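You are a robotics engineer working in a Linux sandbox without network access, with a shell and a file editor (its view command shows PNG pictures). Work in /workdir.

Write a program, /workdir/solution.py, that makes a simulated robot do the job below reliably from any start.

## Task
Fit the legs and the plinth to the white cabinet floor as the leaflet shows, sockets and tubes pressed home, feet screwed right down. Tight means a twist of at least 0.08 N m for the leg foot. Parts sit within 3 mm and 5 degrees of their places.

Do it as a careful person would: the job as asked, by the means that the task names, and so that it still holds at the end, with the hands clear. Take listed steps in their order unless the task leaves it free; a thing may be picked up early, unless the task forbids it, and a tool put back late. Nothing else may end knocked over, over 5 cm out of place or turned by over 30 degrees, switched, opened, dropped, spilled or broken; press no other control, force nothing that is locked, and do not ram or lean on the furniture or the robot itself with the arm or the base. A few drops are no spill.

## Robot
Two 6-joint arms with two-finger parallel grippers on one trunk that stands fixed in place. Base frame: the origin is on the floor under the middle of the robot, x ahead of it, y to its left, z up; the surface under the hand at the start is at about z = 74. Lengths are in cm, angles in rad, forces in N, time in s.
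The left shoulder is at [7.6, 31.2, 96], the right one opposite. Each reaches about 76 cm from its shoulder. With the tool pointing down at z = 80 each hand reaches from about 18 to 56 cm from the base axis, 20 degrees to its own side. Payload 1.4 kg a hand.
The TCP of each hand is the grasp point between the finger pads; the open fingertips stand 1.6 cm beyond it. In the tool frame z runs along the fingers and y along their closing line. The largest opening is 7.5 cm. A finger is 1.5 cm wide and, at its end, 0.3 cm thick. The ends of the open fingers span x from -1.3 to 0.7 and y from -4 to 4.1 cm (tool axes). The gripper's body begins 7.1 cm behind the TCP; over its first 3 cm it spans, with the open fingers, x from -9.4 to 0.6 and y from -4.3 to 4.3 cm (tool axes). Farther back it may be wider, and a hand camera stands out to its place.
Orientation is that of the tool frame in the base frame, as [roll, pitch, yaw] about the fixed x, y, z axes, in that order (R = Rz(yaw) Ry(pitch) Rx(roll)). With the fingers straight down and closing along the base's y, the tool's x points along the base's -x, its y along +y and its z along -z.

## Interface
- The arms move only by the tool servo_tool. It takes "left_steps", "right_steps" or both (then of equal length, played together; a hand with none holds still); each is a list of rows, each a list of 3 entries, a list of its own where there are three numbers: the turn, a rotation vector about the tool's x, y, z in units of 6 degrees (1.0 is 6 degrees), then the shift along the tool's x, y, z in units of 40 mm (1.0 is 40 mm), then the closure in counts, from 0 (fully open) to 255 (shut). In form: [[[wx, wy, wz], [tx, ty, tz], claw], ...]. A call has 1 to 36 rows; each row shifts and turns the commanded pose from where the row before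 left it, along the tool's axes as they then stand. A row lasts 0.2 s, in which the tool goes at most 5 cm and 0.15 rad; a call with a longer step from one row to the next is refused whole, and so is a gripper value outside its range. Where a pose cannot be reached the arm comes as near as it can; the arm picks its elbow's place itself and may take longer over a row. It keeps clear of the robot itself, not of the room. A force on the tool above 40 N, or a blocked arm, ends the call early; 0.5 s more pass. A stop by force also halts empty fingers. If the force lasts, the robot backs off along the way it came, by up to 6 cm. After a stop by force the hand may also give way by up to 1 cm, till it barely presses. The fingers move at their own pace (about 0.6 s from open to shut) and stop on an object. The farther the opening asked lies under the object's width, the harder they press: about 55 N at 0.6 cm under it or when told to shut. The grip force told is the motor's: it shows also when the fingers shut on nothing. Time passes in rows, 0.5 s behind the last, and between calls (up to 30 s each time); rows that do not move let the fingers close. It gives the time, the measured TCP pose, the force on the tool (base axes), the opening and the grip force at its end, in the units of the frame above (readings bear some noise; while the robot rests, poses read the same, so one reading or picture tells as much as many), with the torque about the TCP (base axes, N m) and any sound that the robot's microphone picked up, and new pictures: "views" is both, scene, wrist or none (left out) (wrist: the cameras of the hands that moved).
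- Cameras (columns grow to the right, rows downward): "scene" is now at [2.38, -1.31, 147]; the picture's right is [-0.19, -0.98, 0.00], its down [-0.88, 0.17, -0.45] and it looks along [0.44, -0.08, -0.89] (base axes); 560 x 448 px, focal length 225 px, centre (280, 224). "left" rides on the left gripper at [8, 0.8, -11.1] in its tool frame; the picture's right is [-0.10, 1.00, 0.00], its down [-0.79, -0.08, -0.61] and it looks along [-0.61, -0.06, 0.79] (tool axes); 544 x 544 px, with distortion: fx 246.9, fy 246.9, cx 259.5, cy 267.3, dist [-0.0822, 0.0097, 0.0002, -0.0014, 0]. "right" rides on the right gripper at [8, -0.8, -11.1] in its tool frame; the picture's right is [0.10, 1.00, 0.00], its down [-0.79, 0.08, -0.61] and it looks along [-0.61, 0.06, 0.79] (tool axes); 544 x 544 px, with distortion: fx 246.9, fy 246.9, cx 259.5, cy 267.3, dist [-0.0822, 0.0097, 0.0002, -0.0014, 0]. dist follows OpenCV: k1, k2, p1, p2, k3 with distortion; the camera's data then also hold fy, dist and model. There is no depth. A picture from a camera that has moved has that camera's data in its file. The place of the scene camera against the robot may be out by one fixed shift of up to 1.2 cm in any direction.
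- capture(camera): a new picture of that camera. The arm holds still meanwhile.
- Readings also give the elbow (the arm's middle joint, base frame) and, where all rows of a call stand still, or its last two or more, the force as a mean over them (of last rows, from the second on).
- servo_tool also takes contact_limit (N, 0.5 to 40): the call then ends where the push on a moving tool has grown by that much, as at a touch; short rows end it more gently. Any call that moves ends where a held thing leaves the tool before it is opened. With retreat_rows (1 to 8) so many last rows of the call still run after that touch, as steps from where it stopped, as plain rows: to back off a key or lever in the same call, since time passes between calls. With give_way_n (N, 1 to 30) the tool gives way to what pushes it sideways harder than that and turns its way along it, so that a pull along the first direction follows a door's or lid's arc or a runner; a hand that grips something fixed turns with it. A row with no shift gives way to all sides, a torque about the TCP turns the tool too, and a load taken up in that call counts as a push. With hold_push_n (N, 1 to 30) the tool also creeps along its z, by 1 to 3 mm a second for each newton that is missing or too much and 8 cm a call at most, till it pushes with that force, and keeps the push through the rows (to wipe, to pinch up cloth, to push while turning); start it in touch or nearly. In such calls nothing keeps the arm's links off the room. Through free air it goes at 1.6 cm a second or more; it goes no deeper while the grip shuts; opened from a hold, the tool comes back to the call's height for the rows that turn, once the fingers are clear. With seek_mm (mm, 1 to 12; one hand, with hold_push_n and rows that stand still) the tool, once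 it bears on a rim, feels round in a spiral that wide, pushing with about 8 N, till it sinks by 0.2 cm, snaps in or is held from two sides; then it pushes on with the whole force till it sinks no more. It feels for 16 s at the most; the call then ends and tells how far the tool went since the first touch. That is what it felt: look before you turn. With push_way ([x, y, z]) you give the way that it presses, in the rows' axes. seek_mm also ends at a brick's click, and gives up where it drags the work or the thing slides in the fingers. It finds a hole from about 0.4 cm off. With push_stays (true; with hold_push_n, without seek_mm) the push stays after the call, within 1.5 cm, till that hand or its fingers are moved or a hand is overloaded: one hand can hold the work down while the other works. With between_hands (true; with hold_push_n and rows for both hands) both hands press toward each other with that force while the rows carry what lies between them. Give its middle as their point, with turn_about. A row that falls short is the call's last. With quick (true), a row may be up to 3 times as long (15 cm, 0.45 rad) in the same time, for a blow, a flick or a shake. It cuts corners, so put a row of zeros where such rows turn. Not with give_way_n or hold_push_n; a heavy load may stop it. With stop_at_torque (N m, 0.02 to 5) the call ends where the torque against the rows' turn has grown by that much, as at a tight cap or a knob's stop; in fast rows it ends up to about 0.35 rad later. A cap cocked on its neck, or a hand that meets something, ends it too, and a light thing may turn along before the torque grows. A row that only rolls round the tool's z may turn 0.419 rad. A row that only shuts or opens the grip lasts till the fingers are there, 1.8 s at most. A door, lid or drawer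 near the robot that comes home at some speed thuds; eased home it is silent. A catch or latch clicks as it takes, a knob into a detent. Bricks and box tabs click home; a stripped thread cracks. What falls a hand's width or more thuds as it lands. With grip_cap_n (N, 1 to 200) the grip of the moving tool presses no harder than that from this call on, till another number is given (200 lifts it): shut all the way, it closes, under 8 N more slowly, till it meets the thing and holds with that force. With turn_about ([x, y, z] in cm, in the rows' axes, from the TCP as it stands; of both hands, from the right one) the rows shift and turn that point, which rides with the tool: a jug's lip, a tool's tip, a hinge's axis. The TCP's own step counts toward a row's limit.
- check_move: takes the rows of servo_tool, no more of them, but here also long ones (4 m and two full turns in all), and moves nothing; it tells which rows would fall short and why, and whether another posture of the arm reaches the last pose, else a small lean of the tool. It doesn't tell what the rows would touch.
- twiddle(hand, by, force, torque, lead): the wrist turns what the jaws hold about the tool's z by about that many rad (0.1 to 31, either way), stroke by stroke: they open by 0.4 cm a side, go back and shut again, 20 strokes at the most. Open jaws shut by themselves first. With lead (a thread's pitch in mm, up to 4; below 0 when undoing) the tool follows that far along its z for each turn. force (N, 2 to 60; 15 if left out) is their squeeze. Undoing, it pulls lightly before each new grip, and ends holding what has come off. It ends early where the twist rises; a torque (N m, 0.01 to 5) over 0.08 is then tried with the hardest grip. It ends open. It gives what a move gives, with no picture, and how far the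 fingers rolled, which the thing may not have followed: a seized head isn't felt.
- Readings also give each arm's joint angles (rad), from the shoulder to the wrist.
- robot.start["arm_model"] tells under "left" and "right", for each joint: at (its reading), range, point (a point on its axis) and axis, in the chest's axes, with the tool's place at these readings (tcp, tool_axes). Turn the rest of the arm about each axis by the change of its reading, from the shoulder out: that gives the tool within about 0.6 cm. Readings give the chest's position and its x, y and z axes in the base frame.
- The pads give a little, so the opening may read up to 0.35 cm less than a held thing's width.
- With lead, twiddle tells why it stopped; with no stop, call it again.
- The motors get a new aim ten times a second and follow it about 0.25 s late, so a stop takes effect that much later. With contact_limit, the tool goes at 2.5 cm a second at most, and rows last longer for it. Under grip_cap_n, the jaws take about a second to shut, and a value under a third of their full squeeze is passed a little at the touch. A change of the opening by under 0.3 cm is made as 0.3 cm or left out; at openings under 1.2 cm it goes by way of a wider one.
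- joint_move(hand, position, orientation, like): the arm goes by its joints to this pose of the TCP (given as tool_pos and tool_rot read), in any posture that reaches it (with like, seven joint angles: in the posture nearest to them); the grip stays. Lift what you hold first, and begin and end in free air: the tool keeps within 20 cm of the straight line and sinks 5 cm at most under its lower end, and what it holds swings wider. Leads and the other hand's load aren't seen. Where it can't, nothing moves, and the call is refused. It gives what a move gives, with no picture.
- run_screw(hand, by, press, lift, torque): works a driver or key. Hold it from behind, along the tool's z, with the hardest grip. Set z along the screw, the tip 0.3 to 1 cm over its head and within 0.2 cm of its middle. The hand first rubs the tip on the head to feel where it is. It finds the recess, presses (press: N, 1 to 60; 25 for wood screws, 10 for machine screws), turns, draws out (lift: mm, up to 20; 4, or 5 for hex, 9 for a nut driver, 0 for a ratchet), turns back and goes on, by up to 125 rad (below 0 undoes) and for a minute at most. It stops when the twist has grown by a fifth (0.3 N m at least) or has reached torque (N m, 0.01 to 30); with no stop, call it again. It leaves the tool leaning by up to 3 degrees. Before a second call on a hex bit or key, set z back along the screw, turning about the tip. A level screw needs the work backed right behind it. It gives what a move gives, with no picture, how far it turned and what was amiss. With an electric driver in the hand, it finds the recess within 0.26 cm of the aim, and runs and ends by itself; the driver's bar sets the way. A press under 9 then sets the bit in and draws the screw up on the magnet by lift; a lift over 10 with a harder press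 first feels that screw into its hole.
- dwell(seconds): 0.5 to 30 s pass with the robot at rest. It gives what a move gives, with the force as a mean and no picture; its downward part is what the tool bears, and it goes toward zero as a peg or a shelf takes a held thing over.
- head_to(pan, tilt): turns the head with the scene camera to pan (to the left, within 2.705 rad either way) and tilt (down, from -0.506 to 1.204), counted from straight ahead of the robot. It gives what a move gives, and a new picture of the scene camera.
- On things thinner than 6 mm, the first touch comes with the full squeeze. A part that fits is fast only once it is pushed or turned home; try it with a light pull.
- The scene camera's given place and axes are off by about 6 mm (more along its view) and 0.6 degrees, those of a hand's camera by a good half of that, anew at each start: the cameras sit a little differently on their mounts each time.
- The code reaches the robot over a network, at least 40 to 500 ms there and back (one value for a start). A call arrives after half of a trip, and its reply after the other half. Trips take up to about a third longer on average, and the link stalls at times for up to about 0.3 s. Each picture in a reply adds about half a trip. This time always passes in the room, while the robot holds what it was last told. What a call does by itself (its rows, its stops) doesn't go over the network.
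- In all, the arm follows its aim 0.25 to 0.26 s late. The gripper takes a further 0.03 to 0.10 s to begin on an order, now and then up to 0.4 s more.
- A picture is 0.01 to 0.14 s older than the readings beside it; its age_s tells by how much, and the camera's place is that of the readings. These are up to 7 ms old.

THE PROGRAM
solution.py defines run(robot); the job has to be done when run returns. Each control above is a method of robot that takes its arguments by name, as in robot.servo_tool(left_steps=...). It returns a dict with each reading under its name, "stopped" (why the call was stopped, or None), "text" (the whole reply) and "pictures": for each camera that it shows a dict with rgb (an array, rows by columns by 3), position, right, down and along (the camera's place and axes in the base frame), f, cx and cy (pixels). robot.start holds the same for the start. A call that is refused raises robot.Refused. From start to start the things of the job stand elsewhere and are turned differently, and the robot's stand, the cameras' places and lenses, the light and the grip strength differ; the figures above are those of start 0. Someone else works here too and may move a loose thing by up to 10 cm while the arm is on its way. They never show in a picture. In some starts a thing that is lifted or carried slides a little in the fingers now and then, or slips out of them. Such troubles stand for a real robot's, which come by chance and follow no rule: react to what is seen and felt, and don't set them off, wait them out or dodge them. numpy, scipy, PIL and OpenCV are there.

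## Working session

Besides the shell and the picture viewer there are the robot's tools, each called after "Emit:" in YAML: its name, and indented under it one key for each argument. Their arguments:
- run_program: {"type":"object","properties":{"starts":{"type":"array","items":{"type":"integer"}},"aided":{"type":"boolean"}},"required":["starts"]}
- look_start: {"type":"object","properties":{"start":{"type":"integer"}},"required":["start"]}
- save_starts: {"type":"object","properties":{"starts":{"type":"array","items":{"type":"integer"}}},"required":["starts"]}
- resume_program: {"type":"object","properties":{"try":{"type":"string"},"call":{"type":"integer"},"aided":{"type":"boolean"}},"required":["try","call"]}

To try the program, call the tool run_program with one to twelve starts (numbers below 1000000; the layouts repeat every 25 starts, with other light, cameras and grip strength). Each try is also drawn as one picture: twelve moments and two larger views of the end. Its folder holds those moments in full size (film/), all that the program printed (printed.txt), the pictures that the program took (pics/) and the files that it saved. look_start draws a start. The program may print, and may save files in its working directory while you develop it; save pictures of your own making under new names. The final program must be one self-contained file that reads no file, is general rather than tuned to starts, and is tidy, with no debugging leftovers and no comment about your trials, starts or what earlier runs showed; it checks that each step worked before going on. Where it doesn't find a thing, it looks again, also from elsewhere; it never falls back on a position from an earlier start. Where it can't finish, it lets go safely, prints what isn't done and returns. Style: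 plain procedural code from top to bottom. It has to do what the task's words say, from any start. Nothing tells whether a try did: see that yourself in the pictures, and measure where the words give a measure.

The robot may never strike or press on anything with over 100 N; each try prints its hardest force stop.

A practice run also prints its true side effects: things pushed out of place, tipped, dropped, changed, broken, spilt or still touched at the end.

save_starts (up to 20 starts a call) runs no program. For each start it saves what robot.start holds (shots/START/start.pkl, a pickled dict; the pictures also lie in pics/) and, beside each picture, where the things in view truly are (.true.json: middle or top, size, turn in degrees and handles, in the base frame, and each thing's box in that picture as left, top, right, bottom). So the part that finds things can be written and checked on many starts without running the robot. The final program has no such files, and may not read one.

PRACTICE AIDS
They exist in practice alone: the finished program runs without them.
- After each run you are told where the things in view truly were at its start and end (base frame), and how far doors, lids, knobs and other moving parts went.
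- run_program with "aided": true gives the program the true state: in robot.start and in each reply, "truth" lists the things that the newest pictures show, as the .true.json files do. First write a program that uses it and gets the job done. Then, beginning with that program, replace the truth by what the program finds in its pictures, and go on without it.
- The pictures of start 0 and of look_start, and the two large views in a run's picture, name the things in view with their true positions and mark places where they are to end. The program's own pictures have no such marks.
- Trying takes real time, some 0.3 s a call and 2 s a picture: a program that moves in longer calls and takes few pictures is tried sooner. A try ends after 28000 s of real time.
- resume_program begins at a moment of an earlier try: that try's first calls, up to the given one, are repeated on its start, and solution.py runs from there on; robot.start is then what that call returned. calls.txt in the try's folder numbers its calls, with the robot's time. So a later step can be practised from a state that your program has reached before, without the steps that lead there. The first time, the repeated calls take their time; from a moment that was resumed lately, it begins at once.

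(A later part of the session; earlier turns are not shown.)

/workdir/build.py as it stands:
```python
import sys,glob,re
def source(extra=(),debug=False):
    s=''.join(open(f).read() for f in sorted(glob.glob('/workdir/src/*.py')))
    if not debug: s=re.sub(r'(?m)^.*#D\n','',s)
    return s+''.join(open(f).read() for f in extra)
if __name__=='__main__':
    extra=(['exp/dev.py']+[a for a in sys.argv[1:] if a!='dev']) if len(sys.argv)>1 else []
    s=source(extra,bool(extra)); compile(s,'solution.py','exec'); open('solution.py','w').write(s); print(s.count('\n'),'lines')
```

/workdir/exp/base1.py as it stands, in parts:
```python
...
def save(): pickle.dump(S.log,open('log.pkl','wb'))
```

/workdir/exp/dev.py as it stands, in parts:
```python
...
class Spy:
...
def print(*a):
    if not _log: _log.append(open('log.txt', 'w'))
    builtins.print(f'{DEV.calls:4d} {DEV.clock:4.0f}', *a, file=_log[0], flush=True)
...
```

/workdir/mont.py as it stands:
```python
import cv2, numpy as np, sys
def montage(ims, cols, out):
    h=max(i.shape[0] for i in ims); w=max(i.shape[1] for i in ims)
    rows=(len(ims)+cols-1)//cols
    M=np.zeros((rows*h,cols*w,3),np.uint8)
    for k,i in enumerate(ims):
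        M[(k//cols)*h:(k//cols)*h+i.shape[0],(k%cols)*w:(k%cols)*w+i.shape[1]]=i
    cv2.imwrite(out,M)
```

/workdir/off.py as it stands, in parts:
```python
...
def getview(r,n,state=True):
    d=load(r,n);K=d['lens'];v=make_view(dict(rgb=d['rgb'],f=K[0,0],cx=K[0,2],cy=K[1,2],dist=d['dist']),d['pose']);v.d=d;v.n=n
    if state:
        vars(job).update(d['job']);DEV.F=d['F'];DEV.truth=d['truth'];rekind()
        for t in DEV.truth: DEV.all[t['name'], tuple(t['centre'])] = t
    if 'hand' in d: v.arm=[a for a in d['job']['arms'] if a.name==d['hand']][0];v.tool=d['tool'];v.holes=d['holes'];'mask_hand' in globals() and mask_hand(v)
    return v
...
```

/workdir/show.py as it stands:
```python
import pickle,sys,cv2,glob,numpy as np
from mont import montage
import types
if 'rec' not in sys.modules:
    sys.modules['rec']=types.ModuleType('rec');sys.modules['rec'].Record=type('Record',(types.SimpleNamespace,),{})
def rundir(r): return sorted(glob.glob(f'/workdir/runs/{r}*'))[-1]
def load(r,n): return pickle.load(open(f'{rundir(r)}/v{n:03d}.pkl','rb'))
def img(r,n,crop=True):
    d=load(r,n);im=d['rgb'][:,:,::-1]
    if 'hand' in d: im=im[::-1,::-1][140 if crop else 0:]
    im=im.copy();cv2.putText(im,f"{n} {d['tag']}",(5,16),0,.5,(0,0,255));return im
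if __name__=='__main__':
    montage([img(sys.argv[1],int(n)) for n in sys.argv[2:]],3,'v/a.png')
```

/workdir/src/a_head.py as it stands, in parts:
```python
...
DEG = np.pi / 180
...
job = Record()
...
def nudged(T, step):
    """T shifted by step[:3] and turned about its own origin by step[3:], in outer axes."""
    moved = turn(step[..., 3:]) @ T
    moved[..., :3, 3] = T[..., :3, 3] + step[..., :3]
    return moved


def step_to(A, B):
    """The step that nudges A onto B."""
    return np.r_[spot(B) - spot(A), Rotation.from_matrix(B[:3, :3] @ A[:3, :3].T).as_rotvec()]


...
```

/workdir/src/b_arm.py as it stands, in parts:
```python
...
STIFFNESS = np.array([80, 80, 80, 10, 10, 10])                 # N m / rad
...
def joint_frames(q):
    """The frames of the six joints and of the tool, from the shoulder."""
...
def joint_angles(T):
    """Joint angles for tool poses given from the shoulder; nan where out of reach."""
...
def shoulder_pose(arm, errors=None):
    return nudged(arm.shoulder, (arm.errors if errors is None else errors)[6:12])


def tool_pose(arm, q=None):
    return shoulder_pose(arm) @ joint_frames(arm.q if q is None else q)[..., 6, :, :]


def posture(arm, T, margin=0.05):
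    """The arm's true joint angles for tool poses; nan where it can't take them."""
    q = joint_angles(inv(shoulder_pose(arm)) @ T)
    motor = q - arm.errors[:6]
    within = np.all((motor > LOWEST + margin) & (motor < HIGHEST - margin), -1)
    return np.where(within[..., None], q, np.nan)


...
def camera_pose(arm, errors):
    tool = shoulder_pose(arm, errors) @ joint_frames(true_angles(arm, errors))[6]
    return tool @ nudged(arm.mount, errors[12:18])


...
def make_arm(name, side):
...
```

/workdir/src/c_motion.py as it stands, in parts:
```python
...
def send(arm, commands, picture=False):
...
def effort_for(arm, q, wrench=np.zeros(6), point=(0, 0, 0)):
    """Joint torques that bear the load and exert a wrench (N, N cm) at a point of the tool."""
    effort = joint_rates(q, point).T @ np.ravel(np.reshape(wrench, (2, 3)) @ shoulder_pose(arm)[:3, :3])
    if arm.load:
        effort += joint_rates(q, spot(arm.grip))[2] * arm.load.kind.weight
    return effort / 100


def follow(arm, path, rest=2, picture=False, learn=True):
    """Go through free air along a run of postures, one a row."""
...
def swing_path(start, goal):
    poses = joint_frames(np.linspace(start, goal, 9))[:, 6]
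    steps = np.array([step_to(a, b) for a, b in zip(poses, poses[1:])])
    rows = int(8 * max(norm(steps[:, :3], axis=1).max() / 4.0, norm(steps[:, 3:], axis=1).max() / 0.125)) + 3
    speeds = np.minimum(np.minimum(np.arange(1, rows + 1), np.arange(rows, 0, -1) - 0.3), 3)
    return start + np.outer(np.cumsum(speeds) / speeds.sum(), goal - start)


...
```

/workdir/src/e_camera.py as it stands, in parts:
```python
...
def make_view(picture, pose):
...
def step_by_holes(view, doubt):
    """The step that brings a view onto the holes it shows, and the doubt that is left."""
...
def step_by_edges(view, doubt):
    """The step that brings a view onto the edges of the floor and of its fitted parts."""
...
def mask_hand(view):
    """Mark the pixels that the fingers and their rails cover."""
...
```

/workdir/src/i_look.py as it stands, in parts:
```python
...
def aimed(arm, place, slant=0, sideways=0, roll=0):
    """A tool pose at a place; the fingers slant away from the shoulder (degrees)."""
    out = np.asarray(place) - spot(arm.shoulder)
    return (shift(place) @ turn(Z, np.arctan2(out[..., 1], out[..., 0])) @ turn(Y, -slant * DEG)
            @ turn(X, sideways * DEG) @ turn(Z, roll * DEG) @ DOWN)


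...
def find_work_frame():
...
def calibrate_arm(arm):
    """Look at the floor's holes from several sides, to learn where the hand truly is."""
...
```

```bash
cd /workdir; grep -v halt runs/020_start2/log.txt | cut -c1-170 | head -42; grep -E "SETBACK|heard" runs/020_start2/log.txt
```

```text
  26  107   closer [[8, 39, 2], [13, 47, 2]]
  28  130 SURVEY v17 [4, 4, 2, 4, 1] mouth [1.63 2.81 2.64 4.67] [('blo', -8.0, -28.0), ('lea', 28.0, 2.0), ('rac', 0.0, -41.0)] [-21.14 -64.27]
  28  130 take leg socket [-15.  27.   2.] right slant 30 moves 1 cost 9
  31  146   close v18 0.66 cover 0.90 cal 0 0.00 0 [-0.0 2.4 -0.1 | 0.0 0.0 -0.7] <-1.0 1.4 -0.8 y-11 t0/0>
  34  154   shut 3.97 [1.0 -0.3 1.5 | 0.0 0.1 -0.1]
  36  160   in hand v19 cal 5 0.96 2 still 0.71 [1.4 -0.2 -1.0 | 0.0 0.0 0.5] <1.3 0.4 -0.6 y-90 t1/0> slid 0.75 [1.3 -0.3 -1.2 | -0.2 0.7 0.3] <1.4 0.4 -0.8 y-90 t1/1>
  36  160   hover slant 30 v19 q [ 0.34  0.72 -0.    0.32 -0.16  0.32]
  38  165     land [0.0 0.0 -1.0 | 0.0 0.0 0.3]
  39  166     4N [1.0 0.5 -0.0 | 0.1 -0.2 0.2] <2.0 1.0 0.3 y-90 t0/0>
  40  168     15N [0.4 0.5 4.8 | 0.2 0.1 -0.1]  [-2.4, -0.8, 11.2] <1.0 1.0 -5.3 y-90 t3/0>
  41  170     23N [-0.5 0.1 0.0 | 0.2 0.3 -0.1]  [-0.1, 0.4, 19.8] <1.0 1.0 -3.2 y-90 t3/0>
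  42  171     31N [-1.3 1.0 -6.8 | 0.3 0.4 0.0]  [8.6, 3.3, 25.9] <1.0 0.0 -1.2 y-90 t2/0>
  44  175     seen v20 0.94 3 0.25 [1.6 1.9 -0.2 | 1.1 0.3 -1.8] felt [1.1 -0.3 -8.3 | 0.2 -0.2 -0.2] <2.7 1.6 7.1 y-90 t2/1>
  48  187     land [-0.4 0.6 -6.3 | 0.6 0.6 -0.0]
  49  188     4N [0.3 1.2 -5.8 | 0.6 0.4 0.0] <1.0 1.0 5.3 y-90 t2/0>
  50  190     15N [0.4 1.1 1.3 | 0.7 0.4 0.0]  [1.1, -0.5, 12.1] <1.0 1.0 -2.3 y-90 t2/0>
  51  191     23N [-1.2 1.5 -1.7 | 0.7 0.7 0.1]  [3.3, -0.1, 19.8] <1.0 1.0 -1.2 y-90 t2/0>
  52  193     31N [-2.1 1.3 -6.9 | 0.6 1.1 0.1]  [8.6, 2.3, 27.1] <1.0 1.0 -1.2 y-90 t2/0>
  54  196     seen v21 0.94 1 0.27 [2.2 1.9 0.5 | 1.2 -0.1 -1.3] felt [0.8 -0.2 -8.3 | 0.5 0.4 -0.1] <3.2 2.6 7.8 y-90 t2/1>
  58  208     land [-1.6 -0.1 -6.4 | 0.2 0.8 -0.1]
  59  209     4N [0.3 0.9 -6.1 | 0.4 0.5 0.0] <1.0 1.0 6.2 y-90 t2/0>
  60  211     15N [0.5 1.1 0.8 | 0.5 0.4 0.1]  [6.9, 1.9, 14.7] <1.0 1.0 -1.2 y-90 t2/0>
  61  213     23N [-1.4 1.5 -1.9 | 0.6 0.5 0.1]  [1.9, 0.1, 20.0] <1.0 1.0 -1.2 y-90 t3/0>
  62  214     31N [-2.3 1.5 -6.7 | 0.5 0.8 0.2]  [4.7, 1.7, 25.9] <1.0 1.0 -1.2 y-90 t3/0>
  64  218     seen v22 0.94 1 0.29 [0.1 2.4 1.2 | 2.1 0.6 -2.5] felt [0.6 0.7 -7.9 | 0.4 0.1 0.0] <1.2 2.8 8.5 y-90 t2/2>
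  68  229     land [0.9 -0.3 -5.9 | 0.2 0.2 -0.1]
  69  231     4N [0.5 0.1 -5.5 | 0.3 -0.1 -0.0] <1.0 1.0 5.3 y-90 t3/0>
  70  232     15N [0.3 0.5 1.1 | 0.3 0.1 0.0]  [4.2, 0.9, 11.1] <1.0 1.0 -2.3 y-90 t3/0>
  71  234     23N [-1.1 0.6 -1.7 | 0.4 0.3 0.1]  [1.4, 0.5, 20.3] <1.0 1.0 -1.2 y-90 t3/0>
  72  236     31N [-2.2 0.8 -6.5 | 0.4 0.7 0.2]  [6.0, 1.9, 27.6] <1.0 1.0 -1.2 y-90 t3/0>
  74  240     seen v23 0.93 3 0.27 [1.1 1.6 0.2 | 1.7 0.4 -3.2] felt [0.6 -0.7 -7.9 | 0.3 0.0 -0.1] <2.2 2.2 7.5 y-90 t3/2>
  78  251     land [-1.1 -0.8 -4.9 | -0.3 0.5 0.0]
  79  252     4N [0.3 0.4 -5.8 | -0.3 0.2 0.0] <1.0 0.0 5.3 y-90 t3/0>
  80  254     15N [0.1 0.4 1.5 | -0.1 0.3 0.1]  [3.7, 1.1, 12.5] <1.0 0.0 -2.3 y-90 t3/0>
  81  256     23N [-1.1 0.2 -1.5 | -0.0 0.4 0.0]  [4.8, 2.8, 19.0] <1.0 0.0 -1.2 y-90 t3/0>
  82  257     31N [-2.3 0.2 -6.6 | 0.0 0.6 0.1]  [7.4, 3.7, 25.8] <1.0 0.0 -1.2 y-90 t3/0>
  84  261     seen v24 0.97 1 0.26 [1.9 2.1 0.1 | 0.4 0.1 -0.5] felt [0.5 -0.1 -7.8 | -0.0 -0.0 -0.1] <3.0 2.0 7.4 y-90 t3/0>
  88  273     land [-0.0 1.0 -6.0 | 0.0 0.3 -0.0]
  89  274     4N [0.6 -0.3 -5.7 | 0.2 0.0 -0.0] <1.0 1.0 5.3 y-90 t3/0>
  90  276     15N [0.5 0.3 1.8 | 0.3 0.0 -0.0]  [6.2, 2.4, 12.6] <1.0 1.0 -2.3 y-90 t3/0>
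  91  277     23N [-1.3 0.5 -0.9 | 0.3 0.2 0.0]  [3.5, 1.1, 19.1] <1.0 1.0 -2.3 y-90 t4/0>
  92  279     31N [-2.4 0.5 -6.4 | 0.3 0.6 0.2]  [8.9, 4.1, 25.3] <1.0 1.0 -1.2 y-90 t3/0>
 174  455 SETBACK the socket's pegs don't go into their holes
 181  484 SETBACK the right arm was stopped: stopped in row 4 (right hand): the arm was blocked; the commanded pose is now the measured one
 208  631 SETBACK the leg socket is not where it was
```

```bash
cd /workdir && grep -vE "halt|shut|close v" runs/020_start10/log.txt | sed -e 's/\[[-0-9.]*, [-0-9.]*, \([-0-9.]*\)\]/F\1/' | cut -c1-175 | head -150
```

```text
  26   99   closer [F2, [20, 41, 2], [11, 49, 2]]
  27  119 SURVEY v16 [4, 4, 2, 4, 1] mouth [0.93 0.77 0.63 1.03] [('blo', -8.0, -28.0), ('lea', 27.0, 13.0), ('rac', -0.0, -42.0)] [-20.17 -64.54]
  27  119 take leg socket [ 9. 36.  2.] left slant 20 moves 1 cost 8
  33  138   in hand v18 cal 6 0.89 1 still 0.78 [-0.2 0.5 1.5 | -0.0 0.0 0.1] <-0.1 -0.3 0.3 y0 t1/1> slid 0.85 [-0.2 -0.1 1.5 | -1.1 -0.1 0.2] <-0.1 -0.6 0.3 y0 t1/2>
  33  138   hover slant 21 v18 q [-0.75  1.21 -0.98  1.08 -0.3   0.72]
  36  146     land [-0.6 1.3 -0.3 | 0.0 0.3 0.1]
  37  147     4N [0.2 1.0 1.1 | -0.1 0.1 0.2] <-0.0 -3.0 -0.8 y0 t0/0>
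  38  148     15N [0.4 0.3 10.2 | -0.2 -0.1 0.1]  F15.0 <-0.0 -3.0 -9.3 y0 t0/0>
  39  149     23N [-0.2 1.1 9.3 | 0.1 -0.0 0.1]  F22.4 <-0.0 -3.0 -9.3 y0 t0/0>
  40  151     31N [-1.4 4.2 4.0 | 0.5 0.4 0.2]  F28.9 <-0.0 -3.0 -9.3 y0 t0/0>
  42  153     seen v19 0.87 1 0.78 [-0.7 1.5 1.8 | -0.2 0.1 0.4] felt [-0.5 1.6 2.1 | -0.0 0.1 0.2] <-0.7 -1.4 0.0 y0 t0/0>
  46  163     land [2.4 -2.0 8.5 | -0.8 -0.5 -0.0]
  47  165     4N [-1.7 2.4 4.6 | 0.1 0.4 -0.0] <2.0 -4.0 -3.8 y0 t1/0>
  48  166     15N [-3.6 4.6 9.4 | 0.5 0.5 -0.1]  F13.6 <4.0 -6.0 -9.3 y0 t1/0>
  49  167     23N [-4.2 6.3 7.3 | 0.4 0.1 -0.1]  F22.5 <4.0 -6.0 -9.3 y0 t0/0>
  50  168     31N [-5.9 8.0 2.5 | 0.6 0.4 -0.1]  F29.7 <4.0 -6.0 -9.3 y0 t0/0>
  52  171     seen v20 0.91 2 0.82 [-4.2 4.7 0.1 | -0.4 -0.1 -0.3] felt [-4.1 4.9 -0.1 | -0.2 -0.1 -0.1] <-0.2 -1.2 -0.6 y0 t0/0>
  55  178     land [-0.3 0.3 -0.1 | -0.2 0.1 -0.0]
  56  179     4N [1.5 0.4 0.4 | -0.3 0.0 -0.1] <-2.0 -2.0 0.3 y0 t0/0>
  57  181     15N [2.3 0.1 9.5 | -0.3 -0.1 -0.0]  F16.3 <-2.0 -2.0 -8.2 y0 t0/0>
  58  182     23N [1.7 0.9 9.2 | -0.1 0.1 -0.1]  F21.5 <-2.0 -2.0 -8.2 y0 t0/0>
  59  183     31N [-0.9 2.9 2.8 | 0.4 0.5 -0.2]  F28.3 <-2.0 -2.0 -8.2 y0 t0/0>
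  61  186     seen v21 0.86 2 0.80 [1.3 0.5 0.0 | -0.5 0.0 -0.3] felt [0.9 0.1 -0.1 | -0.5 0.0 -0.1] <-0.7 -1.3 0.3 y0 t0/1>
  64  193     land [2.1 -0.8 1.8 | -0.2 -0.2 0.2]
  65  194     4N [1.0 -0.3 -1.4 | -0.3 -0.1 0.2] <-0.0 0.0 2.3 y0 t0/0>
  66  196     15N [0.6 -1.2 5.4 | -0.1 -0.0 0.0]  F13.9 <-0.0 0.0 -4.3 y0 t0/0>
  67  197     23N [-0.6 0.0 0.2 | 0.3 0.2 -0.0] snap F20.9 <-0.0 0.0 -0.3 y0 t0/0>
  70  202   FITTED leg socket 0 v22 0.74 [0.0 -0.4 -0.0 | 0.0 0.0 0.3] <-0.0 0.0 -0.3 y0 t0/0>
  70  202 take leg socket [-9. 22.  2.] left slant 0 moves 1 cost 6
  76  225   in hand v24 cal 4 0.96 3 still 0.78 [0.1 -0.9 0.6 | 0.0 0.0 0.3] <-0.0 -1.3 -0.7 y90 t0/0> slid 0.79 [0.1 -0.7 0.6 | 0.4 0.2 0.2] <-0.0 -1.3 -0.7 y90 t0/0>
  76  225   hover slant 0 v24 q [-0.51  0.82 -0.23  0.99 -0.05  1.  ]
  78  229     land [-0.7 0.1 -0.5 | -0.1 0.1 -0.2]
  79  230     4N [0.1 1.1 0.2 | -0.1 0.0 -0.1] <-0.0 -2.0 -0.8 y90 t0/0>
  80  232     15N [0.1 0.8 8.8 | -0.1 0.0 -0.2]  F14.8 <-0.0 -2.0 -9.3 y90 t0/0>
  81  233     23N [0.2 0.9 9.0 | -0.1 -0.1 -0.2]  F22.2 <-0.0 -2.0 -8.2 y90 t0/0>
  82  234     31N [-2.7 3.0 5.3 | 0.3 0.6 -0.1]  F29.1 <-0.0 -2.0 -8.2 y90 t0/0>
  84  237     seen v25 0.96 1 0.81 [-0.6 1.2 -0.2 | 0.1 0.2 -0.1] felt [-0.2 1.1 -0.4 | -0.2 0.0 -0.0] <-0.5 -0.8 0.0 y90 t0/0>
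  86  241     land [1.7 -0.2 0.8 | -0.1 -0.3 0.1]
  87  242     4N [0.8 1.0 0.4 | -0.1 -0.2 0.2] <-1.0 -2.0 -0.8 y90 t0/0>
  88  243     15N [0.1 -0.5 5.2 | -0.4 -0.1 -0.1]  F12.2 <-0.0 -1.0 -5.3 y90 t1/0>
  89  245     23N [0.2 -0.7 0.4 | -0.3 0.1 -0.2] snap F20.0 <-0.0 -1.0 -0.3 y90 t0/0>
  92  250   FITTED leg socket 1 v26 0.77 [-0.1 -0.4 -1.1 | 0.0 0.0 0.2] <-0.0 -1.0 -0.3 y90 t0/0>
  92  250 take leg socket [-8. 36.  2.] left slant 0 moves 1 cost 6
  98  272   in hand v28 cal 0 0.89 1 still 0.76 [0.9 0.1 -0.5 | 0.0 0.0 0.2] <0.7 -0.4 -1.3 y180 t0/0> slid 0.77 [1.1 0.0 -0.7 | -0.1 -0.1 0.1] <0.8 -0.4 -1.4 y180 t0/0>
  98  272   hover slant 0 v28 q [-0.92  1.   -0.57  1.15 -0.06 -0.98]
 100  276     land [1.1 -0.1 -0.4 | -0.2 -0.1 0.2]
 101  277     4N [0.4 -0.8 -0.2 | -0.4 0.0 0.1] <0.0 -1.0 0.3 y-180 t0/0>
 102  279     15N [0.5 -1.1 5.3 | -0.3 -0.1 -0.1]  F12.9 <0.0 -1.0 -5.3 y-180 t0/0>
 103  280     23N [0.6 -1.2 3.3 | -0.3 0.0 -0.1]  F21.2 <0.0 -1.0 -3.2 y-180 t0/0>
 104  281     31N [-0.1 1.0 -3.9 | 0.4 0.5 -0.0] snap F28.9 <0.0 0.0 0.7 y-180 t0/0>
 107  287   FITTED leg socket 2 v29 0.76 [0.5 0.0 -1.5 | 0.0 0.0 0.0] <0.0 0.0 0.7 y-180 t0/0>
 107  287 take leg socket [ 0. 23.  2.] left slant 0 moves 1 cost 7
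 113  304   in hand v31 cal 0 0.87 1 still 0.81 [-0.1 -0.8 -0.6 | 0.0 -0.0 -0.0] <-0.6 -1.3 -1.0 y-90 t0/0> slid 0.81 [-0.1 -0.9 -0.7 | 0.0 0.0 -0.0] <-0.6 -1.3 -1.2 y-90 t0/0
 113  304   hover slant 0 v31 q [-0.72  0.44  0.42  0.72 -0.05  0.8 ]
 115  308     land [0.8 1.5 -0.5 | 0.4 0.1 -0.1]
 116  309     4N [1.8 2.1 -0.1 | 0.4 0.0 0.0] <-1.0 -3.0 -0.8 y-90 t0/0>
 117  311     15N [1.5 2.0 8.6 | 0.4 0.0 -0.0]  F14.4 <-1.0 -3.0 -9.3 y-90 t0/0>
 118  312     23N [2.0 2.4 8.6 | 0.4 0.0 0.1]  F22.7 <-1.0 -3.0 -8.2 y-90 t0/0>
 119  313     31N [-0.5 4.1 6.9 | 0.8 0.3 0.0]  F29.3 <-1.0 -3.0 -8.2 y-90 t0/0>
 121  316     seen v32 0.87 1 0.81 [1.1 2.1 -0.6 | 0.4 0.1 -0.1] felt [1.4 2.1 -0.4 | 0.4 -0.0 0.0] <0.1 -1.0 -1.3 y-90 t0/0>
 123  320     land [1.5 -0.3 -0.7 | 0.1 -0.3 -0.1]
 124  321     4N [1.5 -0.3 -0.2 | 0.2 -0.3 -0.2] <-2.0 -1.0 -0.8 y-90 t0/0>
 125  322     15N [1.3 -0.4 8.3 | 0.1 -0.3 -0.1]  F14.3 <-2.0 -1.0 -9.3 y-90 t0/0>
 126  324     23N [1.6 -0.2 8.4 | 0.1 -0.3 -0.1]  F22.7 <-2.0 -1.0 -9.3 y-90 t0/0>
 127  325     31N [-0.8 1.6 6.3 | 0.5 0.1 -0.1]  F27.4 <-2.0 -1.0 -8.2 y-90 t0/0>
 129  327     seen v33 0.87 2 0.82 [1.9 0.2 -0.6 | 0.4 -0.1 0.0] felt [1.5 -0.3 -0.7 | 0.1 -0.2 -0.2] <-0.1 -1.0 -1.3 y-90 t0/0>
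 131  332     land [1.4 -1.7 0.4 | -0.5 -0.2 0.1]
 132  333     4N [3.1 -1.6 0.5 | -0.5 -0.3 0.1] <-3.0 1.0 -0.8 y-90 t1/0>
 133  334     15N [2.6 -1.2 8.6 | -0.4 -0.1 0.1]  F13.6 <-3.0 0.0 -9.3 y-90 t1/0>
 134  335     23N [2.6 -1.3 8.2 | -0.4 -0.1 0.1]  F23.5 <-3.0 0.0 -8.2 y-90 t0/0>
 135  336     31N [0.8 0.1 5.4 | 0.1 0.3 0.1]  F29.7 <-3.0 0.0 -8.2 y-90 t0/0>
 137  339     seen v34 0.87 1 0.80 [2.5 -1.5 -0.6 | 0.3 -0.1 0.1] felt [2.5 -1.7 -0.7 | -0.4 -0.1 0.0] <-0.6 -1.6 -1.3 y-90 t0/0>
 139  343     land [0.5 0.2 -0.3 | -0.1 0.1 -0.1]
 140  344     4N [-0.5 0.5 -0.2 | -0.0 0.0 -0.1] <0.0 -1.0 -0.8 y-90 t0/0>
 141  346     15N [0.3 0.1 5.0 | -0.3 -0.2 0.1]  F11.0 <0.0 -1.0 -5.3 y-90 t1/0>
 142  347     23N [-0.2 -0.5 -0.5 | -0.2 -0.1 0.0] snap F17.5 <0.0 -1.0 0.7 y-90 t0/0>
 145  352   FITTED leg socket 3 v35 0.76 [-0.1 -0.5 -1.3 | 0.0 0.0 0.1] <0.0 -1.0 -0.3 y-90 t0/0>
 145  352 take leg tube [ 8. 23.  4.] left slant 20 moves 1 cost 5
 151  375   in hand v37 cal 0 0.83 3 still 0.64 [0.4 -0.1 -0.5 | 0.0 -0.0 -0.1] <-0.0 -0.8 -0.9 y-125 t1/0> slid 0.71 [0.3 -0.2 -1.4 | 2.2 2.2 -1.4] <1.5 -2.4 -1.8 y-125 t1/3>
 151  375   hover slant 20 v37 q [-0.78  1.08 -0.92  1.06 -0.06 -0.06]
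 153  380     down [-0.0 0.4 11.1 | 0.1 0.1 0.0]
 154  381     5N [0.4 0.6 6.5 | 0.1 0.0 0.0] <-0.0 -1.0 -6.0 y-125 t0/0> 
 155  382     9N [0.4 0.3 1.3 | 0.2 0.0 -0.0]  F6.6 <-0.0 -1.0 -1.0 y-125 t0/0>
 156  383     13N [0.5 0.2 1.0 | 0.2 0.0 -0.1]  F13.1 <-0.0 -1.0 -1.0 y-125 t0/0>
 157  385     17N [0.9 -0.0 -0.3 | 0.0 -0.1 -0.1] snap F16.2 <-0.0 -1.0 -0.0 y-125 t0/0>
 160  390   FITTED leg tube 0 v38 0.69 [0.2 -0.2 -0.5 | 0.0 0.0 -0.0] <-0.0 -1.0 -0.0 y-125 t0/0>
 160  390 take leg tube [15. 25.  2.] left slant 40 moves 1 cost 10
 166  414   in hand v40 cal 0 0.86 3 still 0.86 [0.0 -0.2 2.2 | 0.0 0.0 -0.0] <-0.4 -0.8 -0.7 y-134 t0/0> slid 0.93 [-0.4 -0.4 2.2 | -0.1 0.3 0.1] <-0.6 -0.9 -0.7 y-134 t0/0>
 166  414   hover slant 51 v40 q [-0.79  0.78  0.11  0.72  0.83  1.49]
 168  419     down [-0.4 0.1 11.8 | -0.3 0.0 0.2]
 169  420     5N [-0.1 -0.9 9.1 | -1.2 0.3 0.4] <-0.0 -1.0 -9.0 y-133 t2/0> 
 170  422     9N [-1.2 -1.1 1.3 | -1.9 1.0 0.7]  F7.2 <-0.0 -2.0 -1.0 y-133 t2/0>
 171  423     13N [-0.9 -0.7 0.6 | -1.5 0.8 0.6]  F14.5 <-0.0 -2.0 -1.0 y-133 t2/0>
 172  424     17N [-0.9 -0.3 0.3 | -1.3 0.7 0.6]  F17.6 <-0.0 -2.0 -1.0 y-133 t2/0>
 178  440     tips 16N [-19.9 9.3 -31.3 | 2.4 5.3 0.1]  <-8.0 4.0 -1.0 y-23 t59/0>
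 179  441     tips 22N [-25.7 12.0 -41.0 | 3.1 6.9 0.1]  <-5.0 2.0 2.0 y-24 t71/0>
 180  443     tips 28N [-38.6 17.9 -58.0 | 4.6 10.0 0.1]  <6.0 -3.0 8.0 y-131 t91/0>
 183  448   FITTED leg tube 1 v41 0.14 [-0.2 -0.5 2.7 | 0.0 0.0 0.2] <2.0 -1.0 8.0 y-115 t90/0>
 183  448 take leg tube [15. 51.  2.] left slant 10 moves 2 cost 14
 191  478   in hand v43 cal 0 0.77 3 still 0.81 [0.1 0.2 1.1 | -0.0 -0.0 0.0] <-0.0 -1.1 -0.5 y143 t90/90> slid 0.84 [0.1 -0.1 0.6 | -0.4 -0.1 0.0] <-0.0 -1.4 -0.7 y143 t90/89
 195  486 take leg tube [-8.  0.  3.] right slant 50 moves 1 cost 8
 203  517   in hand v45 cal 0 0.78 1 still 0.72 [-0.1 0.4 0.2 | 0.0 -0.0 0.0] <1.4 -0.1 1.1 y-85 t2/1> slid 0.78 [0.0 -0.3 -0.1 | -0.5 -0.1 0.0] <1.5 -0.3 0.8 y-85 t2/1>
 203  517   hover slant 40 v45 q [0.24 0.26 0.68 0.58 0.72 1.54]
 205  522     down [1.0 1.0 11.6 | 0.3 -0.3 -0.1]
 206  523     5N [1.6 0.3 11.3 | 0.1 -0.3 -0.2] <0.0 -1.0 -10.0 y-85 t1/0> 
 207  525     9N [1.1 -1.3 6.7 | -1.0 -0.5 0.3]  F4.9 <0.0 0.0 -5.0 y-84 t1/0>
 208  526     13N [2.0 -2.3 2.8 | -1.4 -0.6 0.3]  F10.0 <0.0 0.0 -1.0 y-84 t1/0>
 209  527     17N [1.6 -2.2 2.0 | -1.2 -0.6 0.5]  F16.5 <0.0 0.0 -1.0 y-84 t1/0>
 215  543     tips 16N [-4.4 -3.2 -8.8 | -0.8 1.3 -0.3]  <2.0 2.0 -2.0 y-87 t5/0>
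 216  544     tips 22N [-4.9 -2.8 -10.1 | -0.9 1.4 -0.3]  <2.0 2.0 -2.0 y-87 t5/0>
 217  546     tips 28N [-6.5 -3.3 -11.2 | -1.0 1.7 -0.2]  <2.0 2.0 -2.0 y-87 t5/0>
 220  551   FITTED leg tube 2 v46 0.85 [0.2 0.0 1.2 | 0.0 0.0 0.0] <0.0 1.0 -1.0 y-87 t0/0>
 220  551 take leg tube [24. 40.  2.] left slant 20 moves 2 cost 15
 229  582   in hand v48 cal 0 0.70 7 still 0.69 [-0.3 -0.4 1.2 | -0.0 0.0 0.0] <0.5 -0.2 -0.4 y159 t90/90> slid 0.76 [-0.0 -0.3 1.2 | -0.0 0.9 -0.4] <0.4 -0.2 -0.3 y159 t90/90
 233  591 take leg tube [-2.  0.  3.] right slant 50 moves 1 cost 8
 240  622   in hand v50 cal 0 0.86 5 still 0.83 [-0.3 -0.4 0.2 | -0.0 0.0 -0.2] <-0.2 0.5 -0.4 y-59 t0/1> slid 0.85 [0.3 -0.4 0.3 | 0.1 -0.5 -0.3] <0.1 0.5 -0.3 y-59 t0/1>
 240  622   hover slant 41 v50 q [ 0.75  0.89 -0.29  0.94  0.74  1.52]
 242  627     down [-0.4 0.0 11.7 | 0.3 0.4 -0.1]
 243  628     5N [-0.2 -0.8 9.3 | -0.4 -0.4 0.4] <1.0 1.0 -8.0 y-58 t2/0> 
 244  629     9N [-0.5 -1.4 2.8 | -0.9 -1.5 0.8]  F6.5 <2.0 0.0 -1.0 y-58 t3/0>
 245  630     13N [-0.7 -0.9 2.0 | -0.8 -1.3 0.9]  F12.6 <2.0 0.0 -1.0 y-58 t3/0>
 246  632     17N [-1.2 -0.7 1.8 | -0.7 -1.2 0.9]  F16.0 <2.0 0.0 -1.0 y-58 t3/0>
 252  647     tips 16N [-2.6 -2.2 -11.0 | -0.9 1.0 0.0] snap <1.0 2.0 -1.0 y-57 t3/0>
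 255  653   FITTED leg tube 3 v51 0.87 [0.2 -0.1 -0.8 | 0.0 0.0 0.0] <1.0 1.0 -0.0 y-57 t1/0>
 255  653 take plinth clip [  8. -34.   2.] right slant 0 moves 1 cost 5
 261  673   in hand v53 cal 0 0.76 5 still 0.63 [0.4 -0.1 -2.5 | -0.0 0.0 -1.0] <0.6 0.3 -1.1 y-91 t5/0> slid 0.72 [-0.2 -0.1 -1.8 | -0.1 2.9 -0.8] <0.9 0.2 -0.7 y-91 t5/3>
 261  673   hover slant 0 v53 q [ 0.46  0.8  -0.5   1.2   0.03  0.45]
 263  678     down [-0.5 0.4 64.8 | -0.0 0.3 -0.1]
 264  679     5N [-0.7 0.8 65.0 | 0.1 0.1 -0.1] <1.5 1.0 -66.0 y-90 t2/0> 
 266  684     down [-1.3 -0.8 64.4 | 0.1 0.3 0.1]
 267  685     5N [0.1 -0.2 64.8 | 0.3 0.1 0.2] <0.5 2.0 -66.0 y-90 t2/0> 
 269  690     down [-0.1 -0.6 64.2 | 0.3 0.1 0.1]
 270  691     5N [-1.9 -0.0 64.9 | 0.3 -0.0 0.2] <2.5 1.0 -66.0 y-90 t1/0> 
 272  696     down [1.2 -0.2 60.5 | 0.3 0.2 0.2]
 273  697     5N [0.3 1.1 53.2 | 0.3 0.2 0.3] <0.5 0.0 -53.0 y-90 t2/0> 
 274  700     slid [0.7 0.4 -1.3 | 0.1 0.2 -0.1]
 275  701     6N [0.5 1.4 -0.5 | 0.2 0.1 0.1]  <0.5 0.0 -0.0 y-90 t1/0>
 278  707   FITTED plinth clip 0 v54 0.83 [-0.2 0.0 -1.3 | 0.0 0.0 -0.8] <0.5 0.0 -0.0 y-90 t0/0>
 278  707 take plinth clip [  5. -49.   2.] right slant 0 moves 2 cost 10
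 284  732   in hand v56 cal 0 0.85 3 still 0.72 [0.1 -0.2 0.5 | 0.0 -0.0 0.0] <0.3 0.9 -0.2 y120 t0/0> slid 0.76 [0.6 0.0 0.0 | 0.5 -0.7 -0.0] <0.5 0.9 -0.7 y120 t0/1>
 288  741 take plinth clip [-8.  0.  4.] left slant 0 moves 1 cost 5
 296  773   in hand v58 cal 0 0.75 4 still 0.63 [0.5 -0.1 -0.7 | -0.0 -0.0 0.5] <0.8 -0.1 -0.6 y-89 t0/0> slid 0.66 [1.5 -0.1 -1.7 | -0.3 -1.8 0.4] <1.3 -0.1 -1.3 y-89 t0/2>
 296  773   hover slant 0 v58 q [-0.39  0.83 -0.55  1.3  -0.04 -0.45]
 298  778     down [0.6 0.6 60.8 | -0.0 -0.3 0.1]
 299  779     5N [1.7 0.9 55.9 | -0.2 -0.6 0.1] <-0.5 -1.0 -56.0 y-90 t1/0> 
 300  782     slid [2.0 -1.4 29.6 | -0.9 -1.0 0.2]
 301  783     6N [1.8 -1.3 30.3 | -0.9 -1.0 0.2]  <-0.5 2.0 -31.0 y-90 t1/0>
 304  789   FITTED plinth clip 1 v59 0.11 [-0.1 0.1 3.2 | 0.0 0.0 1.7] <-131.5 -99.0 40.0 y58 t0/0>
```

```bash
cd /workdir
cat > exp/e14.py <<'E'
def run(robot):
    robot = Spy(robot)
    vars(job).update(robot=robot, things=[], bench=[], whites={}, heard="")
    job.arms = [make_arm("left", 1), make_arm("right", -1)]
    find_work_frame()
    arm = job.arms[0]; calibrate_arm(arm)
    follow(arm, swing_path(arm.q, posture(arm, aimed(arm, [0, 3, 17], 8))), picture=True)
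    c0 = arm.motor.copy(); A = np.array([16, 50, 35, 40, 40, 30]) * 1e-3; out = []
    for s in np.r_[np.arange(0, 1.01, .25), np.arange(.875, -1.01, -.125), np.arange(-.875, 1.01, .125), 0, 0, 1, -1, 0]:
        send(arm, [c0 + s * A] * 2, True)
        v = make_view(arm.reply["pictures"].pop(arm.name), camera_pose(arm, arm.errors)); v.arm = arm; v.tool = tool_pose(arm); mask_hand(v)
        P = np.diag(np.r_[[.3] * 3, [.5 * DEG] * 3] ** 2)
        st, left = step_by_holes(v, P); v.pose = nudged(v.pose, st)
        st, left = step_by_edges(v, left); v.pose = nudged(v.pose, st)
        q = joint_angles(inv(shoulder_pose(arm)) @ v.pose @ inv(nudged(arm.mount, arm.errors[12:18])))
        out.append([arm.command - c0, arm.motor - c0, q, arm.q])
    np.save('hyst.npy', out)
E
python3 build.py exp/e14.py; cat > t.py <<'E'
from off import *
v=getview('020_start10',38);arm=v.arm;arm.load=None
for q,F,pt in [([-0.87,1.11,-0.66,0.02,-0.15,0.01],17,0),([-0.87,1.11,-0.66,0.02,-0.15,0.01],21,1),([-0.65,1.21,-0.87,0.59,0.39,-0.53],31,0),([-0.41,1.,-0.46,0.15,-0.75,0.56],21,0),([.34,.72,0,.32,-.16,.32],31,0),([0.26,0.45,0.56,0.08,-0.44,0.58],31,0)]:
    q=np.array(q);d=effort_for(arm,q,np.r_[-F*Z,0,0,0],[0,0,1])/STIFFNESS;print(pt,F,d,norm(step_to(joint_frames(q)[6],joint_frames(q+d)[6]).reshape(2,3),axis=1))
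E
python3 t.py; grep -E "SETBACK|FITTED|heard" runs/020_start{3,19}/log.txt | cut -c10-200
```

```text
1855 lines
0 17 [-0.    0.15  0.1   0.35  0.01  0.  ] [21.19  0.59]
1 21 [-0.    0.18  0.12  0.43  0.02  0.  ] [25.76  0.72]
0 31 [-0.    0.24  0.14  0.37 -0.12  0.01] [25.79  0.76]
0 21 [-0.    0.16  0.1   0.31  0.13 -0.01] [19.62  0.59]
0 31 [ 0.    0.19  0.12  0.29  0.04 -0.  ] [19.24  0.61]
0 31 [0.   0.15 0.1  0.26 0.15 0.01] [15.61  0.53]
start3/log.txt:  52  183   FITTED leg socket 0 v22 0.80 [0.0 0.4 -0.8 | 0.0 0.0 -0.1] <-0.0 0.0 -0.3 y0 t0/0>
start3/log.txt:  84  248   FITTED leg socket 1 v27 0.80 [0.5 -0.0 -0.3 | 0.0 0.0 -0.1] <-0.0 0.0 -0.3 y180 t0/0>
start3/log.txt: 109  303   FITTED leg socket 2 v31 0.78 [0.1 0.5 -0.4 | 0.0 0.0 -0.1] <0.0 0.0 -0.3 y-90 t0/0>
start3/log.txt: 181  426   FITTED leg socket 3 v41 0.82 [-0.1 -0.2 -0.5 | 0.0 0.0 0.1] <0.0 0.0 -0.3 y90 t0/0>
start3/log.txt: 199  475 SETBACK the fingertips don't reach
start3/log.txt: 289  778 SETBACK the leg tube does not go onto its seat
start3/log.txt: 291  788       heard: pop
start3/log.txt: 341  988   FITTED leg tube 0 v76 0.24 [0.0 0.5 0.9 | 0.0 0.0 -0.1] <10.0 -1.0 -44.0 y-98 t3/0>
start3/log.txt: 367 1058   FITTED leg tube 1 v79 0.87 [0.0 -0.1 1.2 | 0.0 0.0 0.0] <-0.0 0.0 -1.0 y-149 t0/0>
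start3/log.txt: 374 1086 SETBACK the right arm was stopped: stopped in row 3 (right hand): the force on the tool passed its limit at 48 N (the readings are from after the stop); the commanded
start3/log.txt: 394 1208 SETBACK the leg tube is not where it was
start3/log.txt: 412 1330 SETBACK the leg tube is not where it was
start19/log.txt:  63  222   FITTED leg socket 0 v23 0.71 [0.7 0.1 -0.7 | 0.0 0.0 -0.1] <-0.0 0.0 -0.3 y180 t0/0>
start19/log.txt:  77  253   FITTED leg socket 1 v26 0.61 [0.8 -0.1 -0.4 | 0.0 0.0 -0.1] <-0.0 0.0 -0.3 y0 t0/0>
start19/log.txt:  91  292 SETBACK the left arm was stopped: stopped in row 3 (left hand): the arm was blocked; the commanded pose is now the measured one
start19/log.txt: 211  569   FITTED leg socket 2 v51 0.77 [0.4 0.1 -0.7 | 0.0 0.0 -0.1] <0.0 1.0 -0.3 y180 t1/0>
start19/log.txt: 235  620   FITTED leg socket 3 v55 0.82 [-0.1 -0.0 -0.3 | 0.0 0.0 0.1] <1.0 1.0 -0.3 y90 t0/0>
start19/log.txt: 312  811   FITTED leg tube 0 v60 0.79 [0.2 -0.0 -0.4 | 0.0 0.0 0.0] <1.0 1.0 -0.0 y-22 t0/0>
start19/log.txt: 337  874   FITTED leg tube 1 v63 0.84 [0.1 -0.2 1.2 | 0.0 0.0 0.0] <-0.0 0.0 -1.0 y89 t0/0>
start19/log.txt: 337  874 SETBACK there is no leg tube that can be taken
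start19/log.txt: 351  952 SETBACK there is no leg tube that can be taken
start19/log.txt: 365 1029 SETBACK there is no leg tube that can be taken
```

Emit:
run_program:
  starts: [10,2]
  aided: true

```text
start 10: the program ran to its end; ended at 86 s after 54 calls; force stops 0; side effects: none; picture: runs/021_start10/film.png
truly, at the start (base frame, cm): plinth clip middle [44.0, -47.9, 75.7], turned -18.0 degrees; plinth clip middle [47.7, -33.3, 75.7], turned -8.0 degrees; plinth board middle [39.0, -40.6, 78.9], turned -180.0 degrees; leg socket middle [31.0, 22.8, 75.6], turned -96.0 degrees; leg tube middle [54.5, 25.9, 75.6], turned -113.0 degrees; leg foot middle [28.1, -49.6, 75.7], turned -59.0 degrees; leg socket middle [31.8, 37.1, 75.6], turned -142.0 degrees; leg tube middle [47.8, 24.5, 78.2], turned -80.0 degrees; leg foot middle [62.9, -16.0, 75.7], turned 160.0 degrees; leg socket middle [39.7, 23.7, 75.6], turned -67.0 degrees; leg tube middle [63.2, 41.0, 75.6], turned 159.0 degrees; leg foot middle [50.6, -24.9, 75.7], turned 115.0 degrees; leg socket middle [48.0, 37.4, 75.6], turned 138.0 degrees; leg tube middle [54.2, 51.8, 75.6], turned -155.0 degrees; leg foot middle [21.4, -10.7, 75.7], turned -75.0 degrees; cabinet floor middle [39.5, 1.0, 74.9], turned -90.0 degrees
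truly, at the end (base frame, cm): plinth clip middle [44.0, -47.9, 75.7], turned -18.0 degrees; plinth clip middle [47.7, -33.3, 75.7], turned -8.0 degrees; plinth board middle [39.0, -40.6, 78.9], turned -180.0 degrees; leg socket middle [31.0, 22.8, 75.6], turned -96.0 degrees; leg tube middle [54.5, 25.9, 75.6], turned -113.0 degrees; leg foot middle [28.1, -49.6, 75.7], turned -59.0 degrees; leg socket middle [31.8, 37.1, 75.6], turned -142.0 degrees; leg tube middle [47.8, 24.5, 78.2], turned -80.0 degrees; leg foot middle [62.9, -16.0, 75.7], turned 160.0 degrees; leg socket middle [39.7, 23.7, 75.6], turned -67.0 degrees; leg foot middle [50.6, -24.9, 75.7], turned 115.0 degrees; leg foot middle [21.4, -10.7, 75.7], turned -75.0 degrees; cabinet floor middle [39.5, 1.0, 74.9], turned -90.0 degrees; leaflet middle [74.6, 12.2, 87.3], turned -97.0 degrees; white swatch middle [27.0, -91.0, 74.9], turned -86.0 degrees; green swatch middle [37.0, -90.5, 74.9], turned -95.0 degrees

start 2: the program crashed; ended at 38 s after 11 calls; force stops 0; side effects: none; picture: runs/021_start2/film.png
truly, at the start (base frame, cm): plinth clip middle [68.7, -12.0, 75.7], turned -175.0 degrees; plinth clip middle [66.3, -35.9, 75.7], turned -105.0 degrees; plinth board middle [49.0, -45.6, 78.9], turned -180.0 degrees; leg socket middle [34.6, 23.5, 75.6], turned -11.0 degrees; leg tube middle [53.9, 21.8, 75.6], turned 87.0 degrees; leg foot middle [49.1, -53.1, 75.7], turned 129.0 degrees; leg socket middle [46.4, 38.5, 75.6], turned 142.0 degrees; leg tube middle [66.4, 23.5, 75.6], turned 41.0 degrees; leg foot middle [56.6, -26.5, 75.7], turned -152.0 degrees; leg socket middle [46.9, 16.3, 75.6], turned -14.0 degrees; leg tube middle [60.6, 32.2,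 75.6], turned 134.0 degrees; leg foot middle [28.9, -33.8, 75.7], turned 60.0 degrees; leg socket middle [43.3, 28.1, 75.6], turned 3.0 degrees; leg tube middle [65.5, 46.1, 75.6], turned 40.0 degrees; leg foot middle [53.3, -39.3, 75.7], turned -98.0 degrees; cabinet floor middle [49.5, -4.0, 74.9], turned -90.0 degrees
truly, at the end (base frame, cm): plinth clip middle [68.7, -12.0, 75.7], turned -175.0 degrees; plinth clip middle [66.3, -35.9, 75.7], turned -105.0 degrees; plinth board middle [49.0, -45.6, 78.9], turned -180.0 degrees; leg socket middle [34.6, 23.5, 75.6], turned -11.0 degrees; leg tube middle [53.9, 21.8, 75.6], turned 87.0 degrees; leg foot middle [49.1, -53.1, 75.7], turned 129.0 degrees; leg socket middle [46.4, 38.5, 75.6], turned 142.0 degrees; leg tube middle [66.4, 23.5, 75.6], turned 41.0 degrees; leg foot middle [56.6, -26.5, 75.7], turned -152.0 degrees; leg socket middle [46.9, 16.3, 75.6], turned -14.0 degrees; leg tube middle [60.6, 32.2, 75.6], turned 134.0 degrees; leg foot middle [28.9, -33.8, 75.7], turned 60.0 degrees; leg socket middle [43.3, 28.1, 75.6], turned 3.0 degrees; leg tube middle [65.5, 46.1, 75.6], turned 40.0 degrees; leg foot middle [53.3, -39.3, 75.7], turned -98.0 degrees
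  r = _umath_linalg.det(a, signature=signature)
Traceback (most recent call last):
  File "solution.py", line 1845, in run
    follow(arm, swing_path(arm.q, posture(arm, aimed(arm, [0, 3, 17], 8))), picture=True)
                ~~~~~~~~~~^^^^^^^^^^^^^^^^^^^^^^^^^^^^^^^^^^^^^^^^^^^^^^^^
  File "solution.py", line 361, in swing_path
    steps = np.array([step_to(a, b) for a, b in zip(poses, poses[1:])])
                      ~~~~~~~^^^^^^
  File "solution.py", line 75, in step_to
    return np.r_[spot(B) - spot(A), Rotation.from_matrix(B[:3, :3] @ A[:3, :3].T).as_rotvec()]
                                    ~~~~~~~~~~~~~~~~~~~~^^^^^^^^^^^^^^^^^^^^^^^^^
  File "scipy/spatial/transform/_rotation.pyx", line 1159, in scipy.spatial.transform._rotation.Rotation.from_matrix
numpy.linalg.LinAlgError: SVD did not converge
```

```bash
cd /workdir && cat > t.py <<'E'
import numpy as np,cv2
from mont import montage
H=np.load('runs/021_start10/hyst.npy')*1e3;ims=[]
def plot(xs,ys,title):
    im=np.full((330,400,3),255,np.uint8);x0,x1=xs.min(),xs.max();y0,y1=min(y.min() for y in ys),max(y.max() for y in ys)
    for y,c in zip(ys,[(255,0,0),(0,0,255),(0,160,0)]):
        P=np.int32(np.c_[20+360*(xs-x0)/(x1-x0),310-280*(y-y0)/(y1-y0)]);cv2.polylines(im,[P[:-5]],False,c,1,cv2.LINE_AA)
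        for k,p in enumerate(P): cv2.circle(im,p.tolist(),2 if k<len(P)-5 else 5,c,-1 if k<len(P)-5 else 1)
    cv2.putText(im,'%s x %.0f..%.0f y %.1f..%.1f'%(title,x0,x1,y0,y1),(5,16),0,.5,(0,0,0));ims.append(im)
for j in range(6):
    c,m,t,e=H[:,:,j].T;plot(c,[m,t-(t-m).mean(),e-(e-m).mean()],'j%d'%(j+1))
montage(ims,3,'v/a.png')
E
python3 t.py
```

```text
(no output)
```

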